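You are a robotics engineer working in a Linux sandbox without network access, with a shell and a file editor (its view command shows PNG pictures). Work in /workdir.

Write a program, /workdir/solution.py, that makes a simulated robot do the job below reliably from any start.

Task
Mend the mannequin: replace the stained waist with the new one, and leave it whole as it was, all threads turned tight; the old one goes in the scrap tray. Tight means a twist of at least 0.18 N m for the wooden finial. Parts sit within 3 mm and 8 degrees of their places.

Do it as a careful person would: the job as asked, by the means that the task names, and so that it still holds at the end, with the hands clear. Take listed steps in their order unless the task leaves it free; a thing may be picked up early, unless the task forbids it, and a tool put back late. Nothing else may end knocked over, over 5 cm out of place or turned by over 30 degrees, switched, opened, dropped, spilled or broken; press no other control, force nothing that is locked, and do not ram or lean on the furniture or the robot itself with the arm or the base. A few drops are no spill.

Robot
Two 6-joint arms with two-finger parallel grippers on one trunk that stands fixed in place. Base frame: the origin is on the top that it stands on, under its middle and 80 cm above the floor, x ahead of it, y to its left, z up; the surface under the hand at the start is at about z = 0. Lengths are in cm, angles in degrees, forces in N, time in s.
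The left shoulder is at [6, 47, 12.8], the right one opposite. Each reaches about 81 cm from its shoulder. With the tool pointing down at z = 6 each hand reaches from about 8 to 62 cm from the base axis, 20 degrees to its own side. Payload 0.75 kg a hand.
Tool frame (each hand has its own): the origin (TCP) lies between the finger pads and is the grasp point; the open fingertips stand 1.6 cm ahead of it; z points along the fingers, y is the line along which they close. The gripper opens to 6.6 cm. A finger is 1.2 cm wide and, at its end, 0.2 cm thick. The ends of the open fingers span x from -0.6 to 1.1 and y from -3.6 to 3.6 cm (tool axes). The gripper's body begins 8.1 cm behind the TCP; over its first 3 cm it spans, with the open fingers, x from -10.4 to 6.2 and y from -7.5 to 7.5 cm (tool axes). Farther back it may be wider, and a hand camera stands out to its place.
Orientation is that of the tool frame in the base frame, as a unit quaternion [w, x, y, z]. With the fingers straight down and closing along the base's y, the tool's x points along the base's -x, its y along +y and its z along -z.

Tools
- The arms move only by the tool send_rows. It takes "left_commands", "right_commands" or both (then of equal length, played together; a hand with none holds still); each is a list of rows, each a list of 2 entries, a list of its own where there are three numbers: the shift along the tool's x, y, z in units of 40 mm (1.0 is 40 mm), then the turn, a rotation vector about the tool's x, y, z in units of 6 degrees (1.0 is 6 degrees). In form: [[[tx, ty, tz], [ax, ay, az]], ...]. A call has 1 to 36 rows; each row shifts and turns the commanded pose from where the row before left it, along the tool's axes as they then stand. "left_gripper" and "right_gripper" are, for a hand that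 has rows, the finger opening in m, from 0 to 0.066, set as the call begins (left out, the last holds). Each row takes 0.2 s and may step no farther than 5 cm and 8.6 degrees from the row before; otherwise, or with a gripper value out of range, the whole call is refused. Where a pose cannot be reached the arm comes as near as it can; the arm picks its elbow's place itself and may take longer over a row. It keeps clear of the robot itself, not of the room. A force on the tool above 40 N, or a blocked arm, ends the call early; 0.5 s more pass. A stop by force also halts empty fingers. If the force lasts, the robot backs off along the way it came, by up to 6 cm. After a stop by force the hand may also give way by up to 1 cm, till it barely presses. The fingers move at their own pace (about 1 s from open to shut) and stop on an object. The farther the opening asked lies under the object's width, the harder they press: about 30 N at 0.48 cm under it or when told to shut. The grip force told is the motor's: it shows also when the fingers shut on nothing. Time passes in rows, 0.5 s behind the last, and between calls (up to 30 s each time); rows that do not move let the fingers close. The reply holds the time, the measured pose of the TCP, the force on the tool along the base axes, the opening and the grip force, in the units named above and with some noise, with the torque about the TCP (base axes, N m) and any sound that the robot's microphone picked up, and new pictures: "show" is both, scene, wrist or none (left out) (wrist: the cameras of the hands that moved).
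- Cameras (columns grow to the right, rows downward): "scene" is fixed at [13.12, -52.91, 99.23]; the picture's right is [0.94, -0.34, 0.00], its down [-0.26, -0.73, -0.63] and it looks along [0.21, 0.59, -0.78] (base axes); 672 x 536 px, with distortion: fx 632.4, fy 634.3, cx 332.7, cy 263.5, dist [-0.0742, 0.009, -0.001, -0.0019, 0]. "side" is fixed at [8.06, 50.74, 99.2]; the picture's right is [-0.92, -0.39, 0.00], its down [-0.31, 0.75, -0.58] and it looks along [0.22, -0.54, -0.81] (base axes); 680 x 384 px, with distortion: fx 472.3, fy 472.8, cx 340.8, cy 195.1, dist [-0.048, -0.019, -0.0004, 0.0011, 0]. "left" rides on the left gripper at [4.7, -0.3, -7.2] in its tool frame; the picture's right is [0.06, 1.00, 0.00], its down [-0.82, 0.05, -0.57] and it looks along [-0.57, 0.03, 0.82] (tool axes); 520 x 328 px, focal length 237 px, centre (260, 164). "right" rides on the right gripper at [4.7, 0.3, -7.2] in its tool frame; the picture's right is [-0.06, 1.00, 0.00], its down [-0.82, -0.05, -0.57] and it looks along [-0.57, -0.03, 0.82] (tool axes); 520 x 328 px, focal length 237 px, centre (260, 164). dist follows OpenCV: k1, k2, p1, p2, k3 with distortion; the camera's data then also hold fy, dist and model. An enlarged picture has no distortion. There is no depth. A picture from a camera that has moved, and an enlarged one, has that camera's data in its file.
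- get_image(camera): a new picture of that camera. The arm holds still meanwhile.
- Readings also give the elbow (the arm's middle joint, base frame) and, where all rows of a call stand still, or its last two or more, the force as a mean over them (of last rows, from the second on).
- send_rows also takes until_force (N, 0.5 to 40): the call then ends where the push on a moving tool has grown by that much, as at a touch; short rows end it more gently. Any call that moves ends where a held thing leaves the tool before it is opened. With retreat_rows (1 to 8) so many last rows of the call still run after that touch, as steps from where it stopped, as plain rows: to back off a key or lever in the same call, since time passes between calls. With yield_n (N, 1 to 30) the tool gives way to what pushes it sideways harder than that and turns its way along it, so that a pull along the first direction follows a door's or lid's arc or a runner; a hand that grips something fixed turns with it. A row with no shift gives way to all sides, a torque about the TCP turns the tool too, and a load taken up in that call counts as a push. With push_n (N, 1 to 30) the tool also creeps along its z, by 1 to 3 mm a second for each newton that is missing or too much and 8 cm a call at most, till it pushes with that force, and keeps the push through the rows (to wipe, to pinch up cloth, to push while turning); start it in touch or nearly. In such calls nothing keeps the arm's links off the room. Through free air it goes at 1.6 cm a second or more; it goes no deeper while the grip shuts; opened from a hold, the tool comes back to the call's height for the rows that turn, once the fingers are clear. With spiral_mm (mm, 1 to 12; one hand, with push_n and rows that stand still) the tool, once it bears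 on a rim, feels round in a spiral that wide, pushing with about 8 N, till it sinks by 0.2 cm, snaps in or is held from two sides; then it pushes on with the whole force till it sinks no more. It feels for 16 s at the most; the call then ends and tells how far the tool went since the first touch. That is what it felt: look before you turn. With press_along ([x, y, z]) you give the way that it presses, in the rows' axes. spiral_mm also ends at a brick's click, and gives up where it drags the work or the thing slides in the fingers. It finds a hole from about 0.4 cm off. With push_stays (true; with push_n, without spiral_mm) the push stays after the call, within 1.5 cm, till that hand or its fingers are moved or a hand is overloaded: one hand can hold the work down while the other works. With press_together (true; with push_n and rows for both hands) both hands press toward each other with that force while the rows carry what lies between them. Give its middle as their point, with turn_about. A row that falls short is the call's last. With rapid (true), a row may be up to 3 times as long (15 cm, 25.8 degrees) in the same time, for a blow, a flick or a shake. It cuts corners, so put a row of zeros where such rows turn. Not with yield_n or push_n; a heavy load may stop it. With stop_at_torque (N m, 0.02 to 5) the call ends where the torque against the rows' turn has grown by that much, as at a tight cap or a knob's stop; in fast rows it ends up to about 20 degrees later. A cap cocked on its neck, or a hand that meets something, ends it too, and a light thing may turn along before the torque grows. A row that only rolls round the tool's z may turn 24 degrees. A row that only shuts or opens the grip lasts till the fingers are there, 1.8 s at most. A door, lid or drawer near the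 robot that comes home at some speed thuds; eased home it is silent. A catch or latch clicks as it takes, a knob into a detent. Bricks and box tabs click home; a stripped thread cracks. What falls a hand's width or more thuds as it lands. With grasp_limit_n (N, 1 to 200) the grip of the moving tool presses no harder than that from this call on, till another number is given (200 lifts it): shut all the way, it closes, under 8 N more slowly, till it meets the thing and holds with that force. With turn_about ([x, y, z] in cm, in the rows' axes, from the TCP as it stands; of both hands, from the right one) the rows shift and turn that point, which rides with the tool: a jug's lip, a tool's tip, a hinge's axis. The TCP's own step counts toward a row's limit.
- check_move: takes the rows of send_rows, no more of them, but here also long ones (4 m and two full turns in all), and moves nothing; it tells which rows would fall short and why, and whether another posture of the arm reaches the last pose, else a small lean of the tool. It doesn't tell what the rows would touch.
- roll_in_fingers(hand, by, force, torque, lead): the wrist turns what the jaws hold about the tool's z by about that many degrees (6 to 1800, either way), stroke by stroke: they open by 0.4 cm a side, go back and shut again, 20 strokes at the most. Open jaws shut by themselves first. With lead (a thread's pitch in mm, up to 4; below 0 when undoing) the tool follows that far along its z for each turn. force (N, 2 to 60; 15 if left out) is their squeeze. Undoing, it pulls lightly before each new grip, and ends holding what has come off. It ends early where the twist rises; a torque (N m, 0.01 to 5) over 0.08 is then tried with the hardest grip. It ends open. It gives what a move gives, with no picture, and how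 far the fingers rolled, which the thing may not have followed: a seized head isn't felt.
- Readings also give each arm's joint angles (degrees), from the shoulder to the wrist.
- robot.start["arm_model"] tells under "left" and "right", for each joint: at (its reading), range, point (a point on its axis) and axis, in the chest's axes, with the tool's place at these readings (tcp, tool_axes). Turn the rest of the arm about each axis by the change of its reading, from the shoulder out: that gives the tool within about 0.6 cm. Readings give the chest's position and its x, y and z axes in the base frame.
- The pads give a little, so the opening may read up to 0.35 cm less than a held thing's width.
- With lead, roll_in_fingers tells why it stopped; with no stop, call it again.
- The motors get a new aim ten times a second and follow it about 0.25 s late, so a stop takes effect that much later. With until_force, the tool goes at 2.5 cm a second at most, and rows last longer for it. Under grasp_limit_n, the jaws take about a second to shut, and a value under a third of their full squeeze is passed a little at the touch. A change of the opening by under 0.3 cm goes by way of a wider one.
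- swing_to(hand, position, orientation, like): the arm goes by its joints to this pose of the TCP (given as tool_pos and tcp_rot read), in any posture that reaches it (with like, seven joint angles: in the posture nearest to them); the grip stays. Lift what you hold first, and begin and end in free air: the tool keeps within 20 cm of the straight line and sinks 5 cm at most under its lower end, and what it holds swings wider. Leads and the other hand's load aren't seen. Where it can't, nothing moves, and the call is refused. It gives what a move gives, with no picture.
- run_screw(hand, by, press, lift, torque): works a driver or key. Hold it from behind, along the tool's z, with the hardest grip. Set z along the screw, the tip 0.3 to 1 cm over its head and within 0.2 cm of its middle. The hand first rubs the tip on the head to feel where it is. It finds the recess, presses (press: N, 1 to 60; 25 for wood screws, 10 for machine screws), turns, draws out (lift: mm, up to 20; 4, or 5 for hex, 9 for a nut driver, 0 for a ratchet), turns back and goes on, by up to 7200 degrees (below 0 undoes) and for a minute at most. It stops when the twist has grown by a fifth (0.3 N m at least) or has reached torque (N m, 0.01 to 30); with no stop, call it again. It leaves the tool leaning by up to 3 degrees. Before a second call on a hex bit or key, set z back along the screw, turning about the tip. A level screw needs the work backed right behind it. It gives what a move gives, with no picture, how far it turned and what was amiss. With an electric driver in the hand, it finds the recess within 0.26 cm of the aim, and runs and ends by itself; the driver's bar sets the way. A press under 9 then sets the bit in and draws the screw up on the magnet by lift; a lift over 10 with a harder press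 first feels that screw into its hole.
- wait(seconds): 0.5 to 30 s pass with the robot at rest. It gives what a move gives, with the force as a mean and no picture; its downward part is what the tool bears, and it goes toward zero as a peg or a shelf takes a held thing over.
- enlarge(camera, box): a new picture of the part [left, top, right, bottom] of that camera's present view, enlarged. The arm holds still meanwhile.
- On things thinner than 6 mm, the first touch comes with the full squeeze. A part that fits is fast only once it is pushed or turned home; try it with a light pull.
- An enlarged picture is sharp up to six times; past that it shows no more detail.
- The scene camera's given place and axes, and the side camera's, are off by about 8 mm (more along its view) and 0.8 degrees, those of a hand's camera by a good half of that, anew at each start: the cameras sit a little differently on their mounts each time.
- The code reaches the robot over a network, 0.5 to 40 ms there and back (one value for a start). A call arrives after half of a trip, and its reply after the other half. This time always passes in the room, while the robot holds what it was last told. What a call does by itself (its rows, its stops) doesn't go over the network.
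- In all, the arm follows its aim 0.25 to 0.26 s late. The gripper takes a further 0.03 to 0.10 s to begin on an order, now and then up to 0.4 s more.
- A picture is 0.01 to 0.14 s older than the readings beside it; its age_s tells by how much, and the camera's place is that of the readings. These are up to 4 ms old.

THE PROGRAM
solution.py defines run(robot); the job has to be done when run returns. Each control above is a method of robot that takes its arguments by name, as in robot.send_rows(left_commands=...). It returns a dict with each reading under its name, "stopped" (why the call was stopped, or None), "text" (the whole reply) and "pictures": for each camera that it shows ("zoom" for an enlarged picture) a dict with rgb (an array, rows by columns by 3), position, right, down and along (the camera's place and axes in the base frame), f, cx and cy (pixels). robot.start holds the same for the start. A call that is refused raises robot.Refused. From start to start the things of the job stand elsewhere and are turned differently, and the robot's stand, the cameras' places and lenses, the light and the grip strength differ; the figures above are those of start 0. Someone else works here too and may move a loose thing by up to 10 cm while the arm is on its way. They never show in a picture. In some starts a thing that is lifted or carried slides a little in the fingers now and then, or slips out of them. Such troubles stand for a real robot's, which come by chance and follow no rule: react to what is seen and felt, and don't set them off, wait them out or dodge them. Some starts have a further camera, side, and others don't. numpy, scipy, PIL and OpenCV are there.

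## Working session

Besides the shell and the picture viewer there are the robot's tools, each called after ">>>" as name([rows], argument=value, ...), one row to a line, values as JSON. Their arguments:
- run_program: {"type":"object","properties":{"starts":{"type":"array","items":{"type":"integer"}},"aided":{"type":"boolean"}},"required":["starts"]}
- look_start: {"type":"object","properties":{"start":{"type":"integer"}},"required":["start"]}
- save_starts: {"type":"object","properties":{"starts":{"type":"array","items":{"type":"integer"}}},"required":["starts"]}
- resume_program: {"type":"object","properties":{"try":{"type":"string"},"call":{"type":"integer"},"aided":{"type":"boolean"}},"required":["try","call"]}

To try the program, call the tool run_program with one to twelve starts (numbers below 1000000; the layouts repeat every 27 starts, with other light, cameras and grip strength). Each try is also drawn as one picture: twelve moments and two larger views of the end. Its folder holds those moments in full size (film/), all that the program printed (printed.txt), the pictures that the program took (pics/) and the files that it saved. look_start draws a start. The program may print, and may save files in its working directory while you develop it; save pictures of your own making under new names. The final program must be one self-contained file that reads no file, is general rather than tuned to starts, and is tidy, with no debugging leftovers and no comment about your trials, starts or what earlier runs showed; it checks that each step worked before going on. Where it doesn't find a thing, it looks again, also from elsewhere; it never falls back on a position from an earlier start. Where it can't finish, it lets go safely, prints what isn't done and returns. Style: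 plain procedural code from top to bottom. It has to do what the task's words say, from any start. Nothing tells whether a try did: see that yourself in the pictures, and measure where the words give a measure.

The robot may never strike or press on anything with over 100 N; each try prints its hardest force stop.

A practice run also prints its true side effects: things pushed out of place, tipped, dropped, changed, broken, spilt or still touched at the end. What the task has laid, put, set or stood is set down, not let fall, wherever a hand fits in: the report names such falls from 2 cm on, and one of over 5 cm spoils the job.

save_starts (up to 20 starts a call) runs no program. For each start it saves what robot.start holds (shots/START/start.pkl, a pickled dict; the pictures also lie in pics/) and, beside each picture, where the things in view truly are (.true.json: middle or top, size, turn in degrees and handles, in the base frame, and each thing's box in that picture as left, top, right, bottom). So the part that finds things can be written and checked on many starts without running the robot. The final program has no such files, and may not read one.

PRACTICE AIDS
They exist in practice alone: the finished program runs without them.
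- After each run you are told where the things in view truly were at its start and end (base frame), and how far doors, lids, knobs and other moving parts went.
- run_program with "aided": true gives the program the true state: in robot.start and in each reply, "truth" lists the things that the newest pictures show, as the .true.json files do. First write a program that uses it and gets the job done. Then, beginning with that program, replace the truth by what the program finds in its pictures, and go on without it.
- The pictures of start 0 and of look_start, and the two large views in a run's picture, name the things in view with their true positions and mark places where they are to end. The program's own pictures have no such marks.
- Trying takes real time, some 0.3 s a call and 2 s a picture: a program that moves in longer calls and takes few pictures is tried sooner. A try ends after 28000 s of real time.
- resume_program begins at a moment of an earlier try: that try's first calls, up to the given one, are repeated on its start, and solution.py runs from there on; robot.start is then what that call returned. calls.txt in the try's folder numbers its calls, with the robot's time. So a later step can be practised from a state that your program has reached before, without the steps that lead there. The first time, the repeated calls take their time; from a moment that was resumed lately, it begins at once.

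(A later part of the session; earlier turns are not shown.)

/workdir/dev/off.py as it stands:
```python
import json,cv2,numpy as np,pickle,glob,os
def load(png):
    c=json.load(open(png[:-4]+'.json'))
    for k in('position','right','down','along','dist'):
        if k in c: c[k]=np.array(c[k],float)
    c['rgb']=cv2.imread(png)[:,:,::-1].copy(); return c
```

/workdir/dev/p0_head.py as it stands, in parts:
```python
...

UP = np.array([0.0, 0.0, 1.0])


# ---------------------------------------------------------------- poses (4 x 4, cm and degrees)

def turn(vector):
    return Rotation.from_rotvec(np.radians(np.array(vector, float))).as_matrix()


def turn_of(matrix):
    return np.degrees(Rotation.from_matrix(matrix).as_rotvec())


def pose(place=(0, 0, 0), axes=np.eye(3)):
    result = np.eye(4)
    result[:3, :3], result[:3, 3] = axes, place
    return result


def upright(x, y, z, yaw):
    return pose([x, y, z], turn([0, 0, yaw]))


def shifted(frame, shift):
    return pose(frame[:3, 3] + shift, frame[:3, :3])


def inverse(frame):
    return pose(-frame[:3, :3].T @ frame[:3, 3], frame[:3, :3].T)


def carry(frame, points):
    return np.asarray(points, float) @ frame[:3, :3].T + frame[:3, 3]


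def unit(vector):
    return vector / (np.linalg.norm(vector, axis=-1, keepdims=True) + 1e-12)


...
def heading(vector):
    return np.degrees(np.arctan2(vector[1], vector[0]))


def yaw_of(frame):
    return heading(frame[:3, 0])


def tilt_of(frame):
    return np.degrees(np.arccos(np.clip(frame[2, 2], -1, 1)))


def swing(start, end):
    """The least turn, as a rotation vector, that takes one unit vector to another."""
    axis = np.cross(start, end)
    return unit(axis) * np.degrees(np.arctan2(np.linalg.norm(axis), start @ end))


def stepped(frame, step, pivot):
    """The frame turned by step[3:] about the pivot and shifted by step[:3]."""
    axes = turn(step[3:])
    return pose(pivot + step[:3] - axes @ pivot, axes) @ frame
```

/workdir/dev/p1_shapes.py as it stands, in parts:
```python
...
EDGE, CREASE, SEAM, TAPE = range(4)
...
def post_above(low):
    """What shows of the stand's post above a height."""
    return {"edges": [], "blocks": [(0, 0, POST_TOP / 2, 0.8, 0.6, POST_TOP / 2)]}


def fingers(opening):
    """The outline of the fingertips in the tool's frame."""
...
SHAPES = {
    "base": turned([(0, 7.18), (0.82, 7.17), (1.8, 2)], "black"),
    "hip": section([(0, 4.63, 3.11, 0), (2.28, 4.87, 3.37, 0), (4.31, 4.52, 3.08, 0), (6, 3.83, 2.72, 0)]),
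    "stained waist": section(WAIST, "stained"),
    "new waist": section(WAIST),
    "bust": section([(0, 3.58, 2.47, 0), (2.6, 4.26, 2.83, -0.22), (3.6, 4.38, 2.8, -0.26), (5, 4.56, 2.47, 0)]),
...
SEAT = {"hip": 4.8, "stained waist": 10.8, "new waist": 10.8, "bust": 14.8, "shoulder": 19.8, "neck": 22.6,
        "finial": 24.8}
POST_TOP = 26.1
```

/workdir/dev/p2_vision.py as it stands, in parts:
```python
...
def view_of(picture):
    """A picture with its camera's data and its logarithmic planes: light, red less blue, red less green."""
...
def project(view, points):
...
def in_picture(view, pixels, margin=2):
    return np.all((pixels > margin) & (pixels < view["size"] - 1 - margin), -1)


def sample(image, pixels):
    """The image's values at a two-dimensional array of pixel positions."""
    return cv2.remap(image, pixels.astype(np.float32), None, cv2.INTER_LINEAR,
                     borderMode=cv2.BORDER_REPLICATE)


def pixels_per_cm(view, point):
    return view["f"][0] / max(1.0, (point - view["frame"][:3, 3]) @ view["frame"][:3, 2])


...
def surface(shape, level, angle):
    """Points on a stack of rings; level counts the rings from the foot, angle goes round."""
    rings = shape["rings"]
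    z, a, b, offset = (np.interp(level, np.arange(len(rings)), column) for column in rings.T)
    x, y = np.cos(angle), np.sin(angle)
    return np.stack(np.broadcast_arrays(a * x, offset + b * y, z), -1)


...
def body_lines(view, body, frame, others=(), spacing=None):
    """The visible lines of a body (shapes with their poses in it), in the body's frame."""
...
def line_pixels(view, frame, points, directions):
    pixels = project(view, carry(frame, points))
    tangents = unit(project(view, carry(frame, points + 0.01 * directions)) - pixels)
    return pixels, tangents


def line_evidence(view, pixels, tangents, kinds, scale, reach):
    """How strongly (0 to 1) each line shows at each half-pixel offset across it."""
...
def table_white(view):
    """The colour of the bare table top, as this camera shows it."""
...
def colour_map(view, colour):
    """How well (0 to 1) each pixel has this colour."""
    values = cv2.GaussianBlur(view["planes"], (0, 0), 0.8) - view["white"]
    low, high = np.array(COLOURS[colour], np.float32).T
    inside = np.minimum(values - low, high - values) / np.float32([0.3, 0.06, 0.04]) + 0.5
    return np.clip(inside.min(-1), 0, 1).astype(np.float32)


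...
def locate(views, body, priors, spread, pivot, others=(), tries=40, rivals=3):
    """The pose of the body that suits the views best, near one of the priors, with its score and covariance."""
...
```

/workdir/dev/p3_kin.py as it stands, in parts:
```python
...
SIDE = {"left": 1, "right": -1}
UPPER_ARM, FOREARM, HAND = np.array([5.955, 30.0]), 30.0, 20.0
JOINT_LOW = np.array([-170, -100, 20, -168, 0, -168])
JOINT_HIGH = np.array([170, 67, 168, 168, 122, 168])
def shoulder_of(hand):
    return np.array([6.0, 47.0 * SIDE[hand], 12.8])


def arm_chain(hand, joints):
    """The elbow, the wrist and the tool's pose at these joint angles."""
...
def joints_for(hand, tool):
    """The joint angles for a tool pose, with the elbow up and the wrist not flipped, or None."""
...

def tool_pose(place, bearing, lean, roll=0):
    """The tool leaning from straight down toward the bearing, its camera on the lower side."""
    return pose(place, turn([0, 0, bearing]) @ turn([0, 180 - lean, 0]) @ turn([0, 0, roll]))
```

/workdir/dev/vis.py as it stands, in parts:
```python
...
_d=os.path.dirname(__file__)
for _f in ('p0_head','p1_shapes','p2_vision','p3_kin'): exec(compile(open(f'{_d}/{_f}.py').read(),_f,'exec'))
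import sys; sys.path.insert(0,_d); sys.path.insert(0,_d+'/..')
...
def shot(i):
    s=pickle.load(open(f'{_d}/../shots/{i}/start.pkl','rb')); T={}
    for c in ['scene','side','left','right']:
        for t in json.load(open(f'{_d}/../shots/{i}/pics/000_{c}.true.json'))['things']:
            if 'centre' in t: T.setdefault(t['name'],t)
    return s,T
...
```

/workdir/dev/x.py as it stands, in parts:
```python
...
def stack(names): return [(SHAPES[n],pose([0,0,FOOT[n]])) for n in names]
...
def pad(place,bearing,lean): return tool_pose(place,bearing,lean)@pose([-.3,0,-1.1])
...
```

```bash
cd /workdir; python3 - <<'E'
s=open('/workdir/dev/p3_kin.py').read()
s=s.replace("JOINT_LOW = np.array([-170, -100, 20, -168, 0, -168])","JOINT_LOW = np.array([-170, -100, 20, -168, 10, -168])")
s=s[:s.index("def tool_pose")]+'''def tool_pose(place, bearing, lean):
    """The tool with its pads at the place, leaning from straight down toward the bearing, its camera below."""
    return pose(place, turn([0, 0, bearing]) @ turn([0, 180 - lean, 0])) @ pose(-PAD)


def backed(tool, distance):
    return tool @ pose([0, 0, -distance])

'''
s=s.replace("JOINT_LOW =","PAD = np.array([0.47, 0, 0.96])\nJOINT_LOW =",1)
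open('/workdir/dev/p3_kin.py','w').write(s)
s=open('/workdir/dev/p0_head.py').read()
s=s.replace('''UP = np.array([0.0, 0.0, 1.0])

''','''UP = np.array([0.0, 0.0, 1.0])


class Setback(Exception):
    """A step did not go as it should."""

''')
s=s.replace('''def swing(start, end):
    """The least turn, as a rotation vector, that takes one unit vector to another."""
    axis = np.cross(start, end)
    return unit(axis) * np.degrees(np.arctan2(np.linalg.norm(axis), start @ end))


''','''def levelled(frame, pivot):
    """The frame set upright about one of its points."""
    axes = turn([0, 0, yaw_of(frame)])
    return pose(carry(frame, pivot) - axes @ pivot, axes)


def offset(frame, other):
    """The shift and the turn that take the other pose to this one."""
    return np.r_[frame[:3, 3] - other[:3, 3], turn_of(frame[:3, :3] @ other[:3, :3].T)]


def gap(one, other):
    """The distance and the angle between two poses."""
    return np.linalg.norm(offset(one, other).reshape(2, 3), axis=1)


def between(start, end, step, angle=6):
    """Evenly spaced poses on the straight way from one pose to another, the first left out."""
    count = int(np.ceil(max(1, *gap(start, end) / [step, angle])))
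    whole = offset(end, start)
    return [stepped(start, share * whole, start[:3, 3]) for share in np.arange(1, count + 1) / count]


''')
open('/workdir/dev/p0_head.py','w').write(s)
E
cat > dev/p4_motion.py <<'E'

# ---------------------------------------------------------------- moving the arms

ARMS = {}
JOINT_FRICTION = np.array([0.15, 0.6, 0.3, 0.15, 0.25, 0.15])
JOINT_PLAY = np.array([0.15, 0.12, 0.2, 0.5, 0.4, 0.5])
ERROR_SPREAD = np.array([1.5, 1.5, 1.5, 3, 2, 3, 1.5, 1.5, 0.3])
ERROR_DRIFT = np.array([0.05, 0.05, 0.05, 0.15, 0.15, 0.15, 0.05, 0.05, 0.05])
FULLY_OPEN = 6.6


def note(reply):
    for hand, arm in ARMS.items():
        if hand + "_tool_pos" in reply:
            w, x, y, z = reply[hand + "_tcp_rot"]
            arm["read"] = pose(reply[hand + "_tool_pos"], Rotation.from_quat([x, y, z, w]).as_matrix())
            arm["joints"] = joints_for(hand, arm["read"])
            arm["opening"] = reply[hand + "_grip_width"]
            arm["force"] = np.array(reply[hand + "_contact_force"])
            arm["torque"] = np.array(reply[hand + "_ft_torque"])
    return reply


def set_up_arms(robot):
    """An arm's error is what its six joints (degrees) and its foot (cm) differ by from the readings."""
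    for hand, side in SIDE.items():
        axes = [[0.06 * side, -0.8118, -0.5808], [0.9982, 0.049 * side, 0.0344 * side], [0, -0.5818, 0.8133]]
        ARMS[hand] = {"mount": pose([4.94, -0.3 * side, -7.3], Rotation.from_matrix(axes).as_matrix()),
                      "white": table_white(view_of(robot.start["pictures"][hand])),
                      "sag": np.array([0, -0.5, 0, 0, 0, 0]), "error": np.zeros(9),
                      "doubt": np.diag(ERROR_SPREAD ** 2), "held": None}
    note(robot.start)
    for arm in ARMS.values():
        arm["aim"] = arm["read"]


def tool_of(hand, change=0):
    """Where the tool truly is, as far as the arm's error is known."""
    error = ARMS[hand]["error"] + change
    return shifted(arm_chain(hand, ARMS[hand]["joints"] + error[:6])[2], error[6:])


def posture_for(hand, tool):
    """The joint readings at which the tool truly has this pose, or None."""
    error = ARMS[hand]["error"]
    joints = joints_for(hand, shifted(tool, -error[6:]))
    return None if joints is None else joints - error[:6]


def send(robot, hand, aims, **options):
    """Sends the hand's command through these poses; gives the reason if it was stopped."""
    arm, rows, last = ARMS[hand], [], ARMS[hand]["aim"]
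    for aim in aims:
        for following in between(last, aim, 4.9, 8.5):
            step = inverse(last) @ following
            rows.append([(step[:3, 3] / 4).tolist(), (turn_of(step[:3, :3]) / 6).tolist()])
            last = following
    for first in range(0, len(rows), 36):
        reply = note(robot.send_rows(**{hand + "_commands": rows[first:first + 36]}, **options))
        if reply["stopped"] or "out of reach" in reply["text"]:
            arm["aim"] = arm["read"]
            return reply["stopped"] or "out of reach"
    arm["aim"] = last
    return None


def follow(robot, hand, path, learn=True, **options):
    """Plays a path of joint angles, each joint's command leading by as much as friction holds it back."""
    arm = ARMS[hand]
    if any(joints is None for joints in path):
        return "out of reach"
    angles = np.array([arm["joints"]] + path)
    steps = np.diff(angles, axis=0)
    travelled = np.abs(angles[1:] - angles[np.maximum(np.arange(len(steps)) - 2, 0)])
    leads = arm["sag"] + JOINT_FRICTION * np.sign(steps) * np.clip(travelled / JOINT_PLAY, 0, 1)
    commands = list(angles[1:] + leads)
    commands[-1:] = [commands[-1] - share * steps[-1] for share in (0.4, 0.15, 0.04, 0)]
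    stopped = send(robot, hand, [arm_chain(hand, command)[2] for command in commands], **options)
    if learn and not stopped:
        arm["sag"] = np.clip(arm["sag"] + 0.7 * (path[-1] - arm["joints"]), -3, 3)
    return stopped


def expect_free(stopped):
    if stopped:
        raise Setback("the arm was stopped: " + stopped)


def glide(robot, hand, goal, step=1.5, learn=True):
    """Moves the tool in a straight line."""
    expect_free(follow(robot, hand, [posture_for(hand, tool) for tool in between(tool_of(hand), goal, step)], learn))


def settle(robot, hand, goal, step=1.5, within=0.15):
    """Moves the tool in a straight line and corrects it till it is there."""
    for _ in range(3):
        glide(robot, hand, goal, step)
        if np.all(gap(tool_of(hand), goal) < [within, 7 * within]):
            break


def set_grip(robot, hand, opening, force=200):
    send(robot, hand, [ARMS[hand]["aim"]], **{hand + "_gripper": opening / 100}, grasp_limit_n=force)

E
cat > dev/p5_plan.py <<'E'

# ---------------------------------------------------------------- where things are, and room for the arms

THINGS = {}  # the poses of what stands on the table
STACK = {}  # the heights of the parts on the stand's post
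TABLE = np.stack(np.meshgrid(np.arange(12.0, 56), np.arange(-38.0, 39), 0.0), -1).reshape(-1, 3)
TRUNK = {"blocks": [(0, 0, 50, 6, 6, 50)]}
FRONT_LIMIT = 57
HAND_BALLS = np.array([(0.5, 3.6, 0.7, 0.8), (0.5, -3.6, 0.7, 0.8), (0.3, 4.4, -2, 1.5), (0.3, -4.4, -2, 1.5),
                       (0, 5, -5.5, 2), (0, -5, -5.5, 2), (4.9, 0, -7.6, 1.5), (3, 0, -10.5, 2.5),
                       (0, 5.3, -9.8, 2.3), (0, -5.3, -9.8, 2.3), (0, 0, -10.5, 3), (-5, 0, -10.3, 2.3),
                       (-8.5, 0, -10.2, 2.1), (0, 0, -15, 3.5)])
GRIP_HEIGHT = {"finial": 1.1, "neck": 1.25, "shoulder": 1.25, "bust": 2.9, "stained waist": 2.4, "new waist": 2.4}
HOVER = 8


def frame_of(name):
    return THINGS[name] if name in THINGS else shifted(THINGS["stand"], STACK[name] * UP)


def body_of(name, without=None):
    """A thing as shapes with their poses in it; the stand counts with the parts on it."""
    if name != "stand":
        return [(SHAPES[name], np.eye(4))]
    top = max(height + SHAPES[part]["size"][2] for part, height in STACK.items())
    return [(post_above(top), np.eye(4)), (SHAPES["base"], np.eye(4))] + [
        (SHAPES[part], pose(height * UP)) for part, height in STACK.items() if part != without]


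def solids(without=None):
    """The shapes of all known things but one, with their poses."""
    return [(shape, frame @ place) for name, frame in THINGS.items() if name != without
            for shape, place in body_of(name, without)]


def obstacles(without=None):
    blocks = [(inverse(frame @ pose(block[:3])), block[3:])
              for shape, frame in solids(without) + [(TRUNK, np.eye(4))] for block in shape["blocks"]]
    return tuple(map(np.array, zip(*blocks)))


def distances(points, blocks):
    """How far each point lies from the nearest block."""
    frames, halves = blocks
    local = np.abs(np.einsum("bij,pj->pbi", frames[:, :3, :3], points) + frames[:, :3, 3])
    radius = halves[:, :2].min(1)
    aside = np.linalg.norm(np.maximum(local[..., :2] - halves[:, :2] + radius[:, None], 0), axis=-1) - radius
    above = local[..., 2] - halves[:, 2]
    return np.where((aside > 0) & (above > 0), np.hypot(aside, above), np.maximum(aside, above)).min(1)


def room(hand, joints, blocks, held=None):
    """The least distance of the arm, and of what it holds, from the things and the table."""
    error = ARMS[hand]["error"]
    elbow, wrist, tool = arm_chain(hand, joints + error[:6])
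    balls = [np.c_[carry(tool, HAND_BALLS[:, :3]), HAND_BALLS[:, 3]], np.c_[np.linspace(wrist, elbow, 7), np.full(7, 4)]]
    if held:
        length, depth, height = SHAPES[held[0]]["size"]
        middles = [(x * (length - depth), 0, max(height / 2, depth - 0.5)) for x in (-1, 0, 1)]
        balls.append(np.c_[carry(tool @ held[1], middles), np.full(3, depth + 0.3)])
    balls = np.concatenate(balls)
    points, radii = balls[:, :3] + error[6:], balls[:, 3]
    return min((distances(points, blocks) - radii).min(), (points[:, 2] - radii)[2:].min(),
               (FRONT_LIMIT + 0.3 * points[:, 2] - points[:, 0] - radii).min())


def leeway(joints):
    """How many degrees the joints have left to their limits."""
    return -1 if joints is None else np.minimum(joints - JOINT_LOW, JOINT_HIGH - joints).min()


def ease(hand, tools, blocks, held=None):
    """How comfortably (up to 30) the arm takes all these tool poses; 0 if it cannot."""
    postures = []
    for tool in tools:
        postures.append(posture_for(hand, tool))
        if leeway(postures[-1]) <= 0:
            return 0
    least = min(room(hand, joints, blocks, held) for joints in postures)
    return 0 if least < 0.3 else min(20, *map(leeway, postures)) * min(1.5, 0.5 + least / 2)


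def best_pose(hands, tools):
    """The hand and the pose that it takes most comfortably; the earlier poses are preferred."""
    blocks = obstacles()
    choices = [(ease(hand, [tool], blocks, ARMS[hand]["held"]), hand, tool) for tool in tools for hand in hands]
    best = max(choices, key=lambda choice: choice[0])
    if best[0] == 0:
        raise Setback("no pose to look from is within reach")
    return best[1:]


def joint_path(corners):
    path = []
    for start, end in zip(corners, corners[1:]):
        count = int(np.ceil(max(1, *np.abs(end - start) / [4, 4, 5, 7, 7, 7])))
        path += list(np.linspace(start, end, count + 1)[1:])
    return path


def postures_above(hand, tool):
    """Postures with the tool raised to several heights, drawn toward the shoulder where it has to be."""
    inward = unit((shoulder_of(hand) - tool[:3, 3]) * [1, 1, 0])
    found = []
    for height, least in ((20, 0), (30, 0), (40, 0), (tool[2, 3] + 4, 8), (36, 12)):
        raised = (posture_for(hand, shifted(tool, (height - tool[2, 3]) * UP + pull * inward))
                  for pull in range(least, 25, 4))
        if height > tool[2, 3]:
            found += [joints for joints in raised if leeway(joints) > 0][:1]
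    return found


def travel(robot, hand, goal):
    """Takes the arm by its joints to a pose, on the shortest way that keeps clear of the things."""
    arm, blocks, end = ARMS[hand], obstacles(), posture_for(hand, goal)
    if end is None:
        raise Setback("a pose is out of reach")
    ready = joints_for(hand, tool_pose([24, 34 * SIDE[hand], 36], -35 * SIDE[hand], 30))
    firsts, lasts = ([[]] + [[joints] for joints in postures_above(hand, tool)] for tool in (tool_of(hand), goal))
    paths = sorted((joint_path([arm["joints"]] + first + middle + last + [end])
                    for first in firsts for middle in ([], [ready]) for last in lasts), key=len)
    needed = min(2.8, *(room(hand, joints, blocks, arm["held"]) for joints in (arm["joints"], end))) - 0.3
    for path in paths:
        if all(room(hand, joints, blocks, arm["held"]) > needed for joints in path):
            return expect_free(follow(robot, hand, path))
    raise Setback("no free way for the " + hand + " arm")


def rest(robot, hand):
    """Takes the arm aside, where it hides nothing."""
    goal = tool_pose([37, 56 * SIDE[hand], 20], 16 * SIDE[hand], 0)
    if gap(tool_of(hand), goal)[0] > 4:
        travel(robot, hand, goal)


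def make_room_for(robot, hand):
    for other in SIDE:
        if other != hand:
            rest(robot, other)


# ---------------------------------------------------------------- choosing grips and places

def grips_for(name):
    """The ways to hold a part across its depth: hand, lean and the tool's pose in the part's frame."""
    rings, height = SHAPES[name]["rings"], GRIP_HEIGHT[name]
    place = [0, np.interp(height, rings[:, 0], rings[:, 3]), height]
    bearings, leans = (range(0, 360, 45), (20,)) if name == "finial" else ((0, 180), (45, 58, 32, 12))
    return [(hand, lean, tool_pose(place, bearing, lean)) for lean in leans for hand in SIDE for bearing in bearings]


def over_post(frame):
    return np.linalg.norm(frame[:2, 3] - THINGS["stand"][:2, 3]) < 2


def raised(frame):
    """Where a part is clear of the post, or of its neighbours on the table."""
    return shifted(frame, (POST_TOP + 2.5 - frame[2, 3] if over_post(frame) else 7) * UP)


def usable(grips, frame, blocks):
    """The grips by which a part can be taken from, or set at, this pose, each with its ease; the best first."""
    rated = []
    for hand, lean, grip in grips:
        tool = frame @ grip
        tools = [tool, backed(tool, HOVER / 2), backed(tool, HOVER), between(tool, raised(frame) @ grip, 6)[0],
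                 raised(frame) @ grip]
        rated.append((ease(hand, tools, blocks) * (1 - abs(lean - 45) / 200), (hand, lean, grip)))
    return sorted((entry for entry in rated if entry[0] > 0), key=lambda entry: -entry[0])


def parking_places(name, bare):
    """Places on the bare table with room round them for the part, the roomiest first."""
    length = SHAPES[name]["size"][0]
    places = TABLE[(bare > length + 1.5) & np.all(TABLE % 2 == 0, 1)]
    around = distances(places + UP, obstacles(name)) - length
    cost = 0.15 * np.linalg.norm(places - frame_of(name)[:3, 3], axis=1) - np.minimum(around, 8)
    return places[around > 1.5][np.argsort(cost[around > 1.5])]


def plan_leg(name, goals, bare):
    """The hand, grip and end pose for a part: one of the goals, or else a place on the table on the way."""
    blocks, grips = obstacles(name), grips_for(name)
    takes = usable(grips, frame_of(name), blocks)
    if not takes:
        raise Setback("the " + name + " cannot be reached")
    direct = [(min(taking, giving), way, goal) for taking, way in takes for goal in goals
              for giving, _ in usable([way], goal, blocks)]
    best = max(direct, key=lambda choice: choice[0], default=(0,))
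    if best[0] > 6:
        return best[1][0], best[1][2], best[2]
    gives = [entry for goal in goals for entry in usable(grips, goal, blocks)]
    for share in (0.6, 0.1):
        firsts, seconds = ({id(way[2]): way for rating, way in rated if rating > share * max(r for r, _ in rated)}
                           for rated in (takes, gives))
        for place in parking_places(name, bare)[:80]:
            choices = []
            for yaw in range(0, 360, 30):
                frame = upright(*place, yaw)
                leg = usable(list(firsts.values())[:3], frame, blocks)
                onward = usable(seconds.values(), frame, blocks) if leg and goals else leg
                if onward:
                    choices.append((min(leg[0][0], onward[0][0]), leg[0][1], frame))
            choice = max(choices, key=lambda choice: choice[0], default=(0,))
            if choice[0] > max(30 * share, best[0]):
                return choice[1][0], choice[1][2], choice[2]
    if best[0] > 0:
        return best[1][0], best[1][2], best[2]
    raise Setback("there is no way to move the " + name)

E
cat > dev/p6_look.py <<'E'

# ---------------------------------------------------------------- looking

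CAMERAS = {}  # for each fixed camera, the correction to its given pose
LEAST_SCORE = 0.36


def middle_of(name):
    return (14 if name == "stand" else SHAPES[name]["size"][2] / 2) * UP


def in_hand(hand):
    """The fingers and what they hold, as solids that may hide other things."""
    arm, tool = ARMS[hand], tool_of(hand)
    held = [(SHAPES[arm["held"][0]], tool @ arm["held"][1])] if arm["held"] else []
    return [({"opening": arm["opening"]}, tool)] + held


def take_view(robot, camera):
    view = view_of(note(robot.get_image(camera=camera))["pictures"][camera])
    if camera in ARMS:
        view["frame"], view["white"] = tool_of(camera) @ ARMS[camera]["mount"], ARMS[camera]["white"]
    else:
        view["frame"] = CAMERAS[camera] @ view["frame"]
        view["white"] = table_white(view)
    return view


def enlarged(robot, camera, view, point, radius):
    """A closer picture of what lies round a point of the camera's view."""
    middle, half = project(view, point), max(45, radius * pixels_per_cm(view, point))
    corners = np.clip([middle - half, middle + half], 0, view["size"])
    picture = robot.enlarge(camera=camera, box=[int(value) for value in corners.ravel()])["pictures"]["zoom"]
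    return {**view_of(picture), "white": view["white"], "frame": view["frame"]}


def calibrate(robot, hand):
    """Finds how the hand's camera sits on its mount, from where it shows the fingers against the table."""
    arm, side = ARMS[hand], SIDE[hand]
    for place, bearing in (([24, 38 * side, 33], -25), ([30, 40 * side, 35], -40), ([20, 40 * side, 35], -10)):
        travel(robot, hand, tool_pose(place, bearing * side, 0))
        view = {**take_view(robot, hand), "frame": arm["mount"]}
        frame, score, _ = locate([view], [(fingers(arm["opening"]), np.eye(4))], [np.eye(4)],
                                 [0.35, 0.35, 0.35, 0.3, 0.3, 0.3], arm["mount"][:3, 3], tries=25)
        if score > 0.75:
            arm["mount"] = inverse(frame) @ arm["mount"]
            return
    raise Setback("the " + hand + " camera does not show its fingers")


def likely_places(view, name):
    """The places on the table where the view shows a patch of a thing's colour and size, the best first."""
    known = np.zeros(view["size"][::-1], np.uint8)
    for shape, frame in solids(name):
        if "rings" in shape:
            points = surface(shape, np.arange(len(shape["rings"]))[:, None], np.arange(0, 6.3, 0.3)) * [1.1, 1.1, 1]
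            pixels = project(view, carry(frame, points.reshape(-1, 3))).round().astype(np.int32)
            cv2.fillConvexPoly(known, cv2.convexHull(pixels), 1)
    circle = np.array([turn([0, 0, angle])[:, 0] for angle in range(0, 360, 30)])
    worth = []
    for shape, place in body_of(name):
        if "colour" in shape:
            length, depth, height = shape["size"]
            colours = colour_map(view, shape["colour"]) * (1 - known)
            inner = np.concatenate([circle * depth * wide + share * height * UP for wide, share in ((0.7, 0.3), (0.4, 0.7))])
            outer = circle * (length + 1 + 0.4 * height) + height / 2 * UP
            inside, outside = (project(view, TABLE[:, None] + carry(place, points)) for points in (inner, outer))
            worth.append(sum(weight * (sample(colours, pixels) * in_picture(view, pixels)).mean(1)
                             for weight, pixels in ((1, inside), (-0.8, outside))))
    worth, places = np.mean(worth, 0), []
    while worth.max() > 0.2 and len(places) < 4:
        places.append(TABLE[np.argmax(worth)])
        worth[np.linalg.norm(TABLE - places[-1], axis=1) < 5] = 0
    return places


def faced_by_tape(view, name, frame):
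    """The pose with its front where the black tape is; None if the view shows neither front nor back."""
    flip = upright(0, 0, 0, 180)
    frame = frame @ flip if carry(inverse(frame), view["frame"][:3, 3])[1] > 0 else frame
    points, directions, kinds, _ = body_lines(view, body_of(name), frame, solids(name))
    tape = kinds == TAPE
    if tape.sum() < 8:
        return None
    pixels, tangents = line_pixels(view, frame, points[tape], directions[tape])
    scale = pixels_per_cm(view, carry(frame, middle_of(name)))
    strength = line_evidence(view, pixels, tangents, kinds[tape], scale, int(0.3 * scale) + 2)[2]
    return frame if np.median(strength.max(1)) > 0.7 else frame @ flip


def find_front(robot, name):
    """Looks at a broad side of a thing with a hand's camera, to tell its front from its back."""
    frame, middle = THINGS[name], carry(THINGS[name], middle_of(name))
    hand, tool = best_pose(SIDE, [backed(tool_pose(middle, yaw_of(frame) + side + aside, lean), 14)
                                  for aside in (0, 35, -35) for lean in (40, 20) for side in (90, -90)])
    make_room_for(robot, hand)
    travel(robot, hand, tool)
    view = take_view(robot, hand)
    seen, score, _ = locate([view], body_of(name), [frame], [1.2, 1.2, 1, 3, 3, 5], middle_of(name),
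                            solids(name) + in_hand(hand))
    faced = faced_by_tape(view, name, seen) if score > LEAST_SCORE else None
    if faced is None:
        raise Setback("the front of the " + name + " cannot be told from its back")
    if faced[:3, 0] @ frame[:3, 0] < 0:
        THINGS[name] = frame @ upright(0, 0, 0, 180)


def spot(robot, camera, name):
    """Searches a camera's view for a thing; gives its pose and the enlarged view, or None."""
    view, best = take_view(robot, camera), (LEAST_SCORE, None)
    radius = 17 if name == "stand" else SHAPES[name]["size"][0] + 4
    for place in likely_places(view, name):
        close = enlarged(robot, camera, view, place + middle_of(name), radius)
        yaws = [0] if name == "finial" else range(0, 180 if name == "tray" else 360, 15)
        frame, score, _ = locate([close], body_of(name), [upright(*place, yaw) for yaw in yaws],
                                 [1, 1, 0.6, 1, 1, 6], middle_of(name), solids(name), tries=4, rivals=4)
        best = max(best, (score, (frame, close)), key=lambda entry: entry[0])
        if score > LEAST_SCORE + 0.2:
            break
    return best[1]


def find(robot, name):
    """Searches the table for a thing: with the fixed cameras, then from above with the hands' cameras."""
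    overviews = [(hand, tool_pose([x, 18 * side, 38], bearing * side, 5))
                 for x, bearing in ((22, -30), (38, -75)) for hand, side in SIDE.items()]
    for camera, tool in [(camera, None) for camera in CAMERAS] + overviews:
        make_room_for(robot, camera)
        if tool is not None:
            travel(robot, camera, tool)
        found = spot(robot, camera, name)
        if found:
            frame, close = found
            faced = frame if name in ("tray", "finial") else faced_by_tape(close, name, frame)
            THINGS[name] = levelled(frame if faced is None else faced, middle_of(name))
            if faced is None:
                find_front(robot, name)
            return
    raise Setback("the " + name + " is nowhere to be seen")


def register_cameras(robot):
    """Corrects the fixed cameras' poses so that they all show the stand in the same place."""
    for camera in CAMERAS:
        stand = THINGS["stand"]
        close = enlarged(robot, camera, take_view(robot, camera), carry(stand, middle_of("stand")), 18)
        seen, score, _ = locate([close], body_of("stand"), [stand], [1.5, 1.5, 1.5, 0.6, 0.6, 1], middle_of("stand"))
        if score > LEAST_SCORE:
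            CAMERAS[camera] = stand @ inverse(seen) @ CAMERAS[camera]


def bare_table(robot):
    """For each place on the table, how far round it the fixed cameras show nothing but the bare top."""
    make_room_for(robot, None)
    bare = np.zeros(len(TABLE), bool)
    for camera in CAMERAS:
        view = take_view(robot, camera)
        pixels = project(view, TABLE[None])
        bare |= (sample(cv2.medianBlur(colour_map(view, "bare"), 5), pixels)[0] > 0.4) & in_picture(view, pixels[0])
    grid = np.pad(bare.reshape(len(np.unique(TABLE[:, 1])), -1), 1).astype(np.uint8)
    return cv2.distanceTransform(grid, cv2.DIST_L2, 5)[1:-1, 1:-1].ravel()


def look_at_stand(robot, hand):
    """Corrects the arm's error from where its camera shows the mannequin; gives the view."""
    arm, stand, view, tool = ARMS[hand], THINGS["stand"], take_view(robot, hand), tool_of(hand)
    slopes = np.stack([offset(tool_of(hand, 0.01 * axis), tool) / 0.01 for axis in np.eye(9)], 1)
    doubt = arm["doubt"] + np.diag(ERROR_DRIFT ** 2)
    expected = slopes @ doubt @ slopes.T
    spread = np.sqrt(np.diag(expected)) + np.repeat([0.2, 0.6], 3)
    seen, score, noise = locate([view], body_of("stand"), [stand], spread, carry(inverse(stand), tool[:3, 3]),
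                                solids("stand") + in_hand(hand))
    if score < LEAST_SCORE:
        raise Setback("the mannequin is not where it was")
    gain = doubt @ slopes.T @ np.linalg.inv(expected + noise + np.diag(np.repeat([0.03, 0.2], 3) ** 2))
    arm["error"] = arm["error"] + gain @ offset(stand @ inverse(seen) @ tool, tool)
    arm["doubt"] = doubt - gain @ slopes @ doubt
    view["frame"] = stand @ inverse(seen) @ view["frame"]
    return view


def look_at(robot, hand, name, spread=0.8):
    """Brings the hand's knowledge of a thing's pose up to date."""
    if name in STACK:
        look_at_stand(robot, hand)
        return
    view = take_view(robot, hand)
    seen, score, _ = locate([view], body_of(name), [THINGS[name]], np.array([1, 1, 0.8, 2, 2, 6]) * spread,
                            middle_of(name), solids(name) + in_hand(hand))
    if score < LEAST_SCORE or tilt_of(seen) > 8:
        raise Setback("the " + name + " is not where it was")
    THINGS[name] = levelled(seen, middle_of(name))


def look_in_hand(robot, hand):
    """Measures how the held part sits between the fingers."""
    arm, view, tool = ARMS[hand], take_view(robot, hand), tool_of(hand)
    name, place = arm["held"]
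    view["frame"] = inverse(place) @ arm["mount"]
    seen, score, _ = locate([view], body_of(name), [np.eye(4)], [0.3, 0.1, 0.3, 1, 4, 2], GRIP_HEIGHT[name] * UP,
                            [({"opening": arm["opening"]}, inverse(place))])
    if score < LEAST_SCORE:
        raise Setback("the " + name + " is not in the hand")
    arm["held"] = name, place @ seen


def acquaint(robot, hand):
    """Lets the arm learn its error by looking at the mannequin from two sides."""
    place = THINGS["stand"][:3, 3]
    radial = heading(place - shoulder_of(hand))
    make_room_for(robot, hand)
    for height, lean, side in ((20, 45, 1), (26, 20, -1)):
        tools = [backed(tool_pose(place + height * UP, radial + side * aside, lean), 14) for aside in (35, 50, 20, 0)]
        travel(robot, hand, best_pose([hand], tools)[1])
        look_at_stand(robot, hand)

E
cat > dev/t4.py <<'E'
import sys; sys.path.insert(0,'/workdir/dev')
from vis import *
import time
for i in range(29):
    s,T=shot(i); o=[]
    STACK.clear(); STACK.update({n:z for n,z in SEAT.items() if n!='new waist'})
    for cam in('scene','side'):
        if cam not in s['pictures']: continue
        v=view_of(s['pictures'][cam]); v['white']=table_white(v); THINGS.clear()
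        for n,tn in(('stand','mannequin stand'),('tray','scrap tray'),('new waist','waist')):
            P=likely_places(v,n); d=[np.linalg.norm(p[:2]-T[tn]['centre'][:2]).round(1).item() for p in P]
            o.append(f'{n[:4]}{d}')
            if n=='stand' and P: THINGS['stand']=upright(*P[0],T[tn]['yaw'])
        o.append('|')
    print(i,*o)
E
sed -i "s/for _f in ('p0_head','p1_shapes','p2_vision','p3_kin')/for _f in ('p0_head','p1_shapes','p2_vision','p3_kin','p4_motion','p5_plan','p6_look')/" dev/vis.py; time python3 dev/t4.py
```

```text
0 stan[2.0, 26.4, 6.7, 3.0] tray[3.2, 2.2, 5.7, 4.1] new [1.0, 4.2] | stan[3.6, 2.2, 8.6, 8.1] tray[1.0, 5.1, 5.4, 4.2] new [2.4, 2.9, 17.9, 19.1] |
1 stan[2.2, 7.2, 2.8, 10.7] tray[1.4, 5.4, 6.4, 3.6] new [2.3, 3.3, 20.6, 11.7] | stan[0.2, 5.2, 16.3, 41.6] tray[5.0, 3.2, 7.8, 2.0] new [1.3, 6.3, 31.5, 24.2] |
2 stan[1.0, 17.3, 4.2, 6.3] tray[5.1, 8.5, 3.0, 10.2] new [3.4, 3.2, 15.0] | stan[1.4, 6.3, 5.0, 4.1] tray[1.4, 5.4, 3.6, 5.0] new [0.9, 4.7, 15.9, 18.2] |
3 stan[2.9, 7.8, 21.9, 3.2] tray[2.1, 3.0, 6.5, 5.2] new [0.2, 5.2, 28.8] | stan[4.3, 12.5, 9.0, 1.1] tray[2.7, 2.8, 7.9, 3.6] new [1.8, 6.5, 24.8, 23.2] |
4 stan[2.8, 7.3, 2.2, 13.6] tray[1.0, 5.4, 4.5, 5.7] new [1.0, 22.0, 32.0] | stan[1.3, 6.3, 16.8, 12.6] tray[5.4] new [1.1, 4.4, 32.0, 22.0] |
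5 stan[1.0, 5.8, 4.2, 12.0] tray[2.8, 3.6, 7.8, 6.1] new [4.6, 45.3, 42.3, 9.8] | stan[3.0, 7.6, 2.8, 9.1] tray[3.0, 5.4, 2.0, 5.4] new [3.1, 2.4, 17.8, 11.2] |
6 stan[4.2, 9.2, 1.0, 19.8] tray[1.0, 4.2, 6.3, 4.5] new [3.1, 2.9, 40.2, 36.0] | stan[2.0, 6.4, 4.5, 20.0] tray[2.2, 3.2, 6.3, 4.1] new [1.7, 4.4, 22.1, 16.6] |
7 stan[2.8, 7.6, 3.2, 27.8] tray[5.4, 2.0, 5.8, 6.7] new [2.6, 2.8, 31.8, 20.2] | stan[1.0, 5.8, 39.0, 13.3] tray[4.0, 4.1, 1.4, 6.4] new [1.3, 3.9, 15.3, 21.2] |
8 stan[1.3, 6.2, 30.2, 3.9] tray[2.8, 6.1, 2.8, 7.8] new [1.0, 4.6, 47.4, 40.5] | stan[2.8, 7.8, 2.5, 12.1] tray[1.0, 4.5, 5.1, 5.8] new [0.6, 4.5, 6.0, 15.6] |
9 stan[2.9, 7.7] tray[2.5, 2.6, 7.2, 5.1] new [3.2, 16.0, 8.1, 12.1] | stan[1.8, 6.8, 18.7, 33.5] tray[1.9, 3.8, 4.5, 6.0] new [1.5, 4.1, 15.0] |
10 stan[3.0, 32.1, 8.3, 2.1] tray[3.0, 2.2, 8.1, 7.6] new [1.7, 3.9, 36.2, 40.9] | stan[2.0, 7.0, 8.5, 40.7] tray[4.0, 3.0, 3.0, 7.1] new [1.9, 4.3] |
11 stan[1.6, 4.8, 5.7, 10.2] tray[6.1, 4.5, 2.8, 8.1] new [3.7, 3.1, 22.0, 25.9] | stan[1.3, 6.3, 4.0, 16.4] tray[4.0, 6.7, 5.8, 2.2] new [0.4, 30.6, 18.9, 5.3] |
12 stan[1.8, 6.7, 11.8, 3.4] tray[2.8, 4.2, 7.3, 7.6] new [4.7, 2.0, 11.9, 13.3] | stan[1.7, 23.4, 6.4, 3.9] tray[1.0, 4.5, 4.5, 5.8] new [0.3, 31.1, 24.2, 19.4] |
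13 stan[4.8, 10.2, 34.3, 1.9] tray[6.3, 2.2, 11.0, 6.7] new [2.3, 7.2, 10.2, 26.0] | stan[1.7, 17.9, 3.5, 6.6] tray[1.0, 4.5, 4.5, 5.8] new [1.1, 3.9, 9.5, 15.5] |
14 stan[3.2, 7.8, 3.0, 25.2] tray[1.7, 5.4, 5.4, 6.7] new [0.3, 5.4, 30.1, 37.9] | stan[2.2, 6.3, 21.2, 32.0] tray[6.7, 7.5, 2.1, 10.5] new [0.7, 5.2, 5.0, 12.0] |
15 stan[0.6, 5.6, 14.7, 34.1] tray[0.0, 5.0, 5.0, 5.0] new [1.3, 4.0, 22.6] | stan[1.4, 4.5, 8.5, 6.2] tray[2.2, 2.8, 6.3, 4.2] new [1.7, 5.6, 16.7, 24.8] |
16 stan[1.5, 6.7, 27.8, 4.5] tray[5.0, 3.2, 9.5, 4.5] new [0.7, 4.3, 35.0, 11.9] | stan[0.4, 5.7, 16.4, 6.1] tray[5.1, 4.1, 2.2, 8.6] new [2.0, 3.0, 48.7, 29.5] |
17 stan[2.2, 7.2, 28.2, 2.8] tray[1.6, 6.5, 5.0, 3.5] new [3.1, 2.0, 43.8, 37.2] | stan[0.0, 5.4, 14.9, 5.0] tray[1.4, 6.4, 5.1, 6.0] new [1.9, 6.9, 9.8] |
18 stan[4.7, 10.0, 27.9, 2.1] tray[3.2, 8.0, 2.2, 5.7] new [1.1, 6.7, 13.9] | stan[1.9, 7.2, 16.8, 3.5] tray[1.0, 5.7, 5.7, 5.1] new [1.5, 21.9, 18.6, 9.7] |
19 stan[3.2, 7.5, 2.5, 23.1] tray[1.4, 5.0, 6.4, 4.1] new [2.3, 4.5, 23.6, 26.8] | stan[3.2, 8.0, 32.0, 2.1] tray[4.1, 5.0, 7.2, 1.4] new [0.5, 5.5, 26.7, 23.8] |
20 stan[0.0, 5.0, 23.6, 5.0] tray[2.8, 7.6, 3.0, 5.4] new [2.6, 2.5, 35.3, 15.2] | stan[2.0, 6.7, 3.6, 19.2] tray[2.0, 3.2, 6.4, 4.1] new [1.3, 3.9, 19.2, 13.7] |
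21 stan[3.0, 7.1, 16.3, 4.0] tray[1.4, 6.3, 4.5, 3.6] new [2.7, 17.0, 5.0, 52.7] | stan[2.2, 26.8, 7.6, 2.8] tray[1.0, 5.0, 5.1, 5.4] new [1.5, 4.3, 38.7, 32.7] |
22 stan[2.8, 8.6, 3.1, 12.5] tray[3.6, 2.8, 3.0, 7.3] new [2.1, 2.9, 18.6, 10.5] | stan[1.6, 6.7, 15.1, 3.5] tray[3.0, 3.2, 6.4, 2.8] new [1.9, 3.5, 10.7, 22.8] |
23 stan[3.6, 8.6, 34.1, 2.0] tray[3.6, 3.6, 7.1, 7.1] new [3.2, 2.0, 38.6, 33.0] | stan[2.8, 7.8, 18.2, 2.2] tray[1.0, 4.5, 4.5, 5.8] new [2.2, 2.8, 22.0, 11.7] |
24 stan[2.0, 6.4, 29.1, 22.1] tray[2.0, 7.3, 3.6, 6.7] new [1.6, 5.2, 10.2, 35.8] | stan[2.8, 7.8, 4.1, 17.7] tray[1.4, 3.6, 5.4, 5.1] new [1.9, 20.7, 3.9, 13.2] |
25 stan[0.9, 23.0, 5.5, 32.9] tray[5.1, 4.1, 5.7, 8.5] new [0.6, 5.2, 16.8] | stan[1.4, 6.4, 16.3, 3.8] tray[1.0, 4.5, 5.1, 4.1] new [1.0, 4.0] |
26 stan[4.0, 8.2, 3.0, 10.5] tray[2.2, 6.7, 5.0, 2.8] new [3.8, 3.7, 21.2, 17.4] | stan[2.5, 15.6, 2.7, 7.4] tray[1.4, 3.6, 5.4, 5.0] new [0.4, 5.2, 26.6, 15.6] |
27 stan[1.4, 5.4, 26.6, 5.7] tray[1.4, 6.4, 4.0, 6.1] new [2.0] | stan[1.4, 8.6, 6.4, 3.6] tray[1.0, 4.2, 5.8, 4.5] new [4.2, 1.0, 7.0, 11.9] |
28 stan[1.2, 4.0, 15.8, 6.3] tray[2.8, 7.1, 4.2, 8.5] new [0.7, 25.6, 5.5, 17.6] | stan[2.6, 7.6, 3.4, 11.5] tray[1.0, 4.5, 4.2, 5.8] new [1.3, 4.1, 11.9, 22.1] |
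real	0m15.721s
user	0m14.654s
sys	0m1.139s
```

```bash
cd /workdir; python3 - <<'E'
s=open('/workdir/dev/p6_look.py').read()
a=s.index("    circle = np.array([turn([0, 0, angle])"); b=s.index("def faced_by_tape")
s=s[:a]+'''    circle = np.array([turn([0, 0, angle])[:, 0] for angle in range(0, 360, 15)])
    far_side = np.outer(circle @ (TABLE.mean(0) - view["frame"][:3, 3]) > 0, UP)
    worth = []
    for shape, place in body_of(name):
        if "colour" in shape:
            length, depth, height = shape["size"]
            colours = colour_map(view, shape["colour"]) * (1 - known)
            worth.append(0)
            for radius, weight in ((0.4 * depth, 0.3), (0.85 * depth, 0.7), (length + 0.6, -0.7)):
                pixels = project(view, TABLE[:, None] + carry(place, radius * circle + height * far_side))
                worth[-1] += weight * (sample(colours, pixels) * in_picture(view, pixels)).mean(1)
    worth, places = cv2.GaussianBlur(np.mean(worth, 0).reshape(TABLE_GRID), (0, 0), 0.8).ravel(), []
    while worth.max() > 0.15 and len(places) < 4:
        places.append(TABLE[np.argmax(worth)])
        worth[np.linalg.norm(TABLE - places[-1], axis=1) < length + 3] = 0
    return places


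'''+s[b:]
s=s.replace("bare.reshape(len(np.unique(TABLE[:, 1])), -1)","bare.reshape(TABLE_GRID)")
open('/workdir/dev/p6_look.py','w').write(s)
s=open('/workdir/dev/p5_plan.py').read()
s=s.replace("TABLE = np.stack(np.meshgrid(np.arange(12.0, 56), np.arange(-38.0, 39), 0.0), -1).reshape(-1, 3)","TABLE_GRID = (77, 44)\nTABLE = np.array([(12.0 + column, row - 38.0, 0.0) for row, column in np.ndindex(TABLE_GRID)])")
open('/workdir/dev/p5_plan.py','w').write(s)
E
sed -i 's/round(1).item() for p in P\]/round(1).item() for p in P[:2]]/' dev/t4.py; time python3 dev/t4.py
```

```text
0 stan[1.0, 5.4] tray[2.2] new [1.0] | stan[1.4, 5.8] tray[1.4] new [1.6] |
1 stan[1.2, 5.0] tray[2.2] new [1.3, 6.1] | stan[1.2, 4.2] tray[4.1] new [2.2] |
2 stan[2.0, 2.8] tray[5.0] new [2.4] | stan[1.0, 5.4] tray[1.0] new [0.7] |
3 stan[1.1, 6.1] tray[1.4] new [1.2] | stan[3.3, 7.7] tray[2.7] new [2.8, 23.8] |
4 stan[0.9, 5.1] tray[1.4, 10.0] new [1.0] | stan[0.4, 4.9] tray[] new [1.1, 6.3] |
5 stan[2.2, 5.0] tray[2.0, 11.4] new [2.2, 8.6] | stan[2.0, 7.3] tray[3.2] new [2.2] |
6 stan[1.4, 6.4] tray[2.2, 9.1] new [2.3] | stan[1.4, 5.4] tray[1.4] new [1.8, 8.0] |
7 stan[1.0, 5.0] tray[2.2] new [1.0] | stan[0.0, 4.5] tray[2.2] new [0.6] |
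8 stan[0.5, 5.5] tray[1.0, 11.4] new [0.4] | stan[1.9, 6.4] tray[0.0, 11.0] new [0.6, 8.2] |
9 stan[2.9, 7.9] tray[1.8] new [8.1, 3.2] | stan[1.3, 5.4] tray[1.1] new [1.1] |
10 stan[0.8, 5.2] tray[1.0, 10.4] new [0.7] | stan[0.6, 5.6] tray[3.0] new [1.1, 7.4] |
11 stan[2.3, 4.3] tray[5.0] new [2.6, 9.1] | stan[1.2, 4.4] tray[3.2, 13.0] new [1.1, 31.8] |
12 stan[0.8, 4.8] tray[4.0] new [2.3, 8.8] | stan[0.8, 23.4] tray[0.0] new [0.3] |
13 stan[2.6, 7.1] tray[5.0, 14.0] new [2.3, 9.9] | stan[0.9, 5.3] tray[1.0] new [0.3] |
14 stan[1.4, 5.8] tray[1.3, 10.5] new [1.3, 6.2] | stan[1.4, 6.1] tray[3.4] new [0.7, 6.8] |
15 stan[0.6, 5.1] tray[1.4] new [0.3] | stan[2.0, 4.1] tray[1.0] new [2.3] |
16 stan[0.4, 4.4] tray[3.2, 13.6] new [0.3] | stan[1.1, 3.9] tray[4.1] new [1.3, 6.0] |
17 stan[1.0, 5.0] tray[1.4, 10.3] new [1.2, 8.2] | stan[1.4, 3.6] tray[2.3] new [3.3, 10.5] |
18 stan[2.4, 6.9] tray[3.2, 13.3] new [3.2, 3.9] | stan[1.2, 5.0] tray[2.2] new [1.8] |
19 stan[1.3, 6.2] tray[2.2, 10.4] new [1.9] | stan[0.3, 5.4] tray[3.0] new [0.5, 7.7] |
20 stan[1.4, 3.6] tray[2.2] new [1.8] | stan[1.0, 5.4] tray[1.4] new [0.4] |
21 stan[2.2, 5.0] tray[1.0] new [1.8, 54.4] | stan[1.0, 5.4] tray[1.0, 9.8] new [1.1] |
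22 stan[0.7, 5.6] tray[0.0] new [0.7] | stan[0.8, 4.8] tray[2.2] new [0.9] |
23 stan[2.2, 6.4] tray[3.0, 10.0] new [1.4, 34.2] | stan[1.4, 6.4] tray[1.0] new [1.4] |
24 stan[1.4, 5.0] tray[2.0, 8.9] new [1.6, 14.6] | stan[1.0, 5.7] tray[1.0] new [0.9] |
25 stan[1.8, 3.3] tray[2.8] new [1.3] | stan[1.4, 5.9] tray[0.0] new [0.4] |
26 stan[2.5, 7.8] tray[2.8, 9.1] new [3.2, 16.8] | stan[1.6, 6.0] tray[1.0] new [1.6] |
27 stan[1.0, 5.1] tray[2.8] new [2.0] | stan[1.0, 3.6] tray[1.4] new [2.0] |
28 stan[1.4, 3.3] tray[2.8, 9.2] new [1.1] | stan[0.9, 5.4] tray[0.0] new [0.3] |
real	0m20.613s
user	0m19.841s
sys	0m0.959s
```

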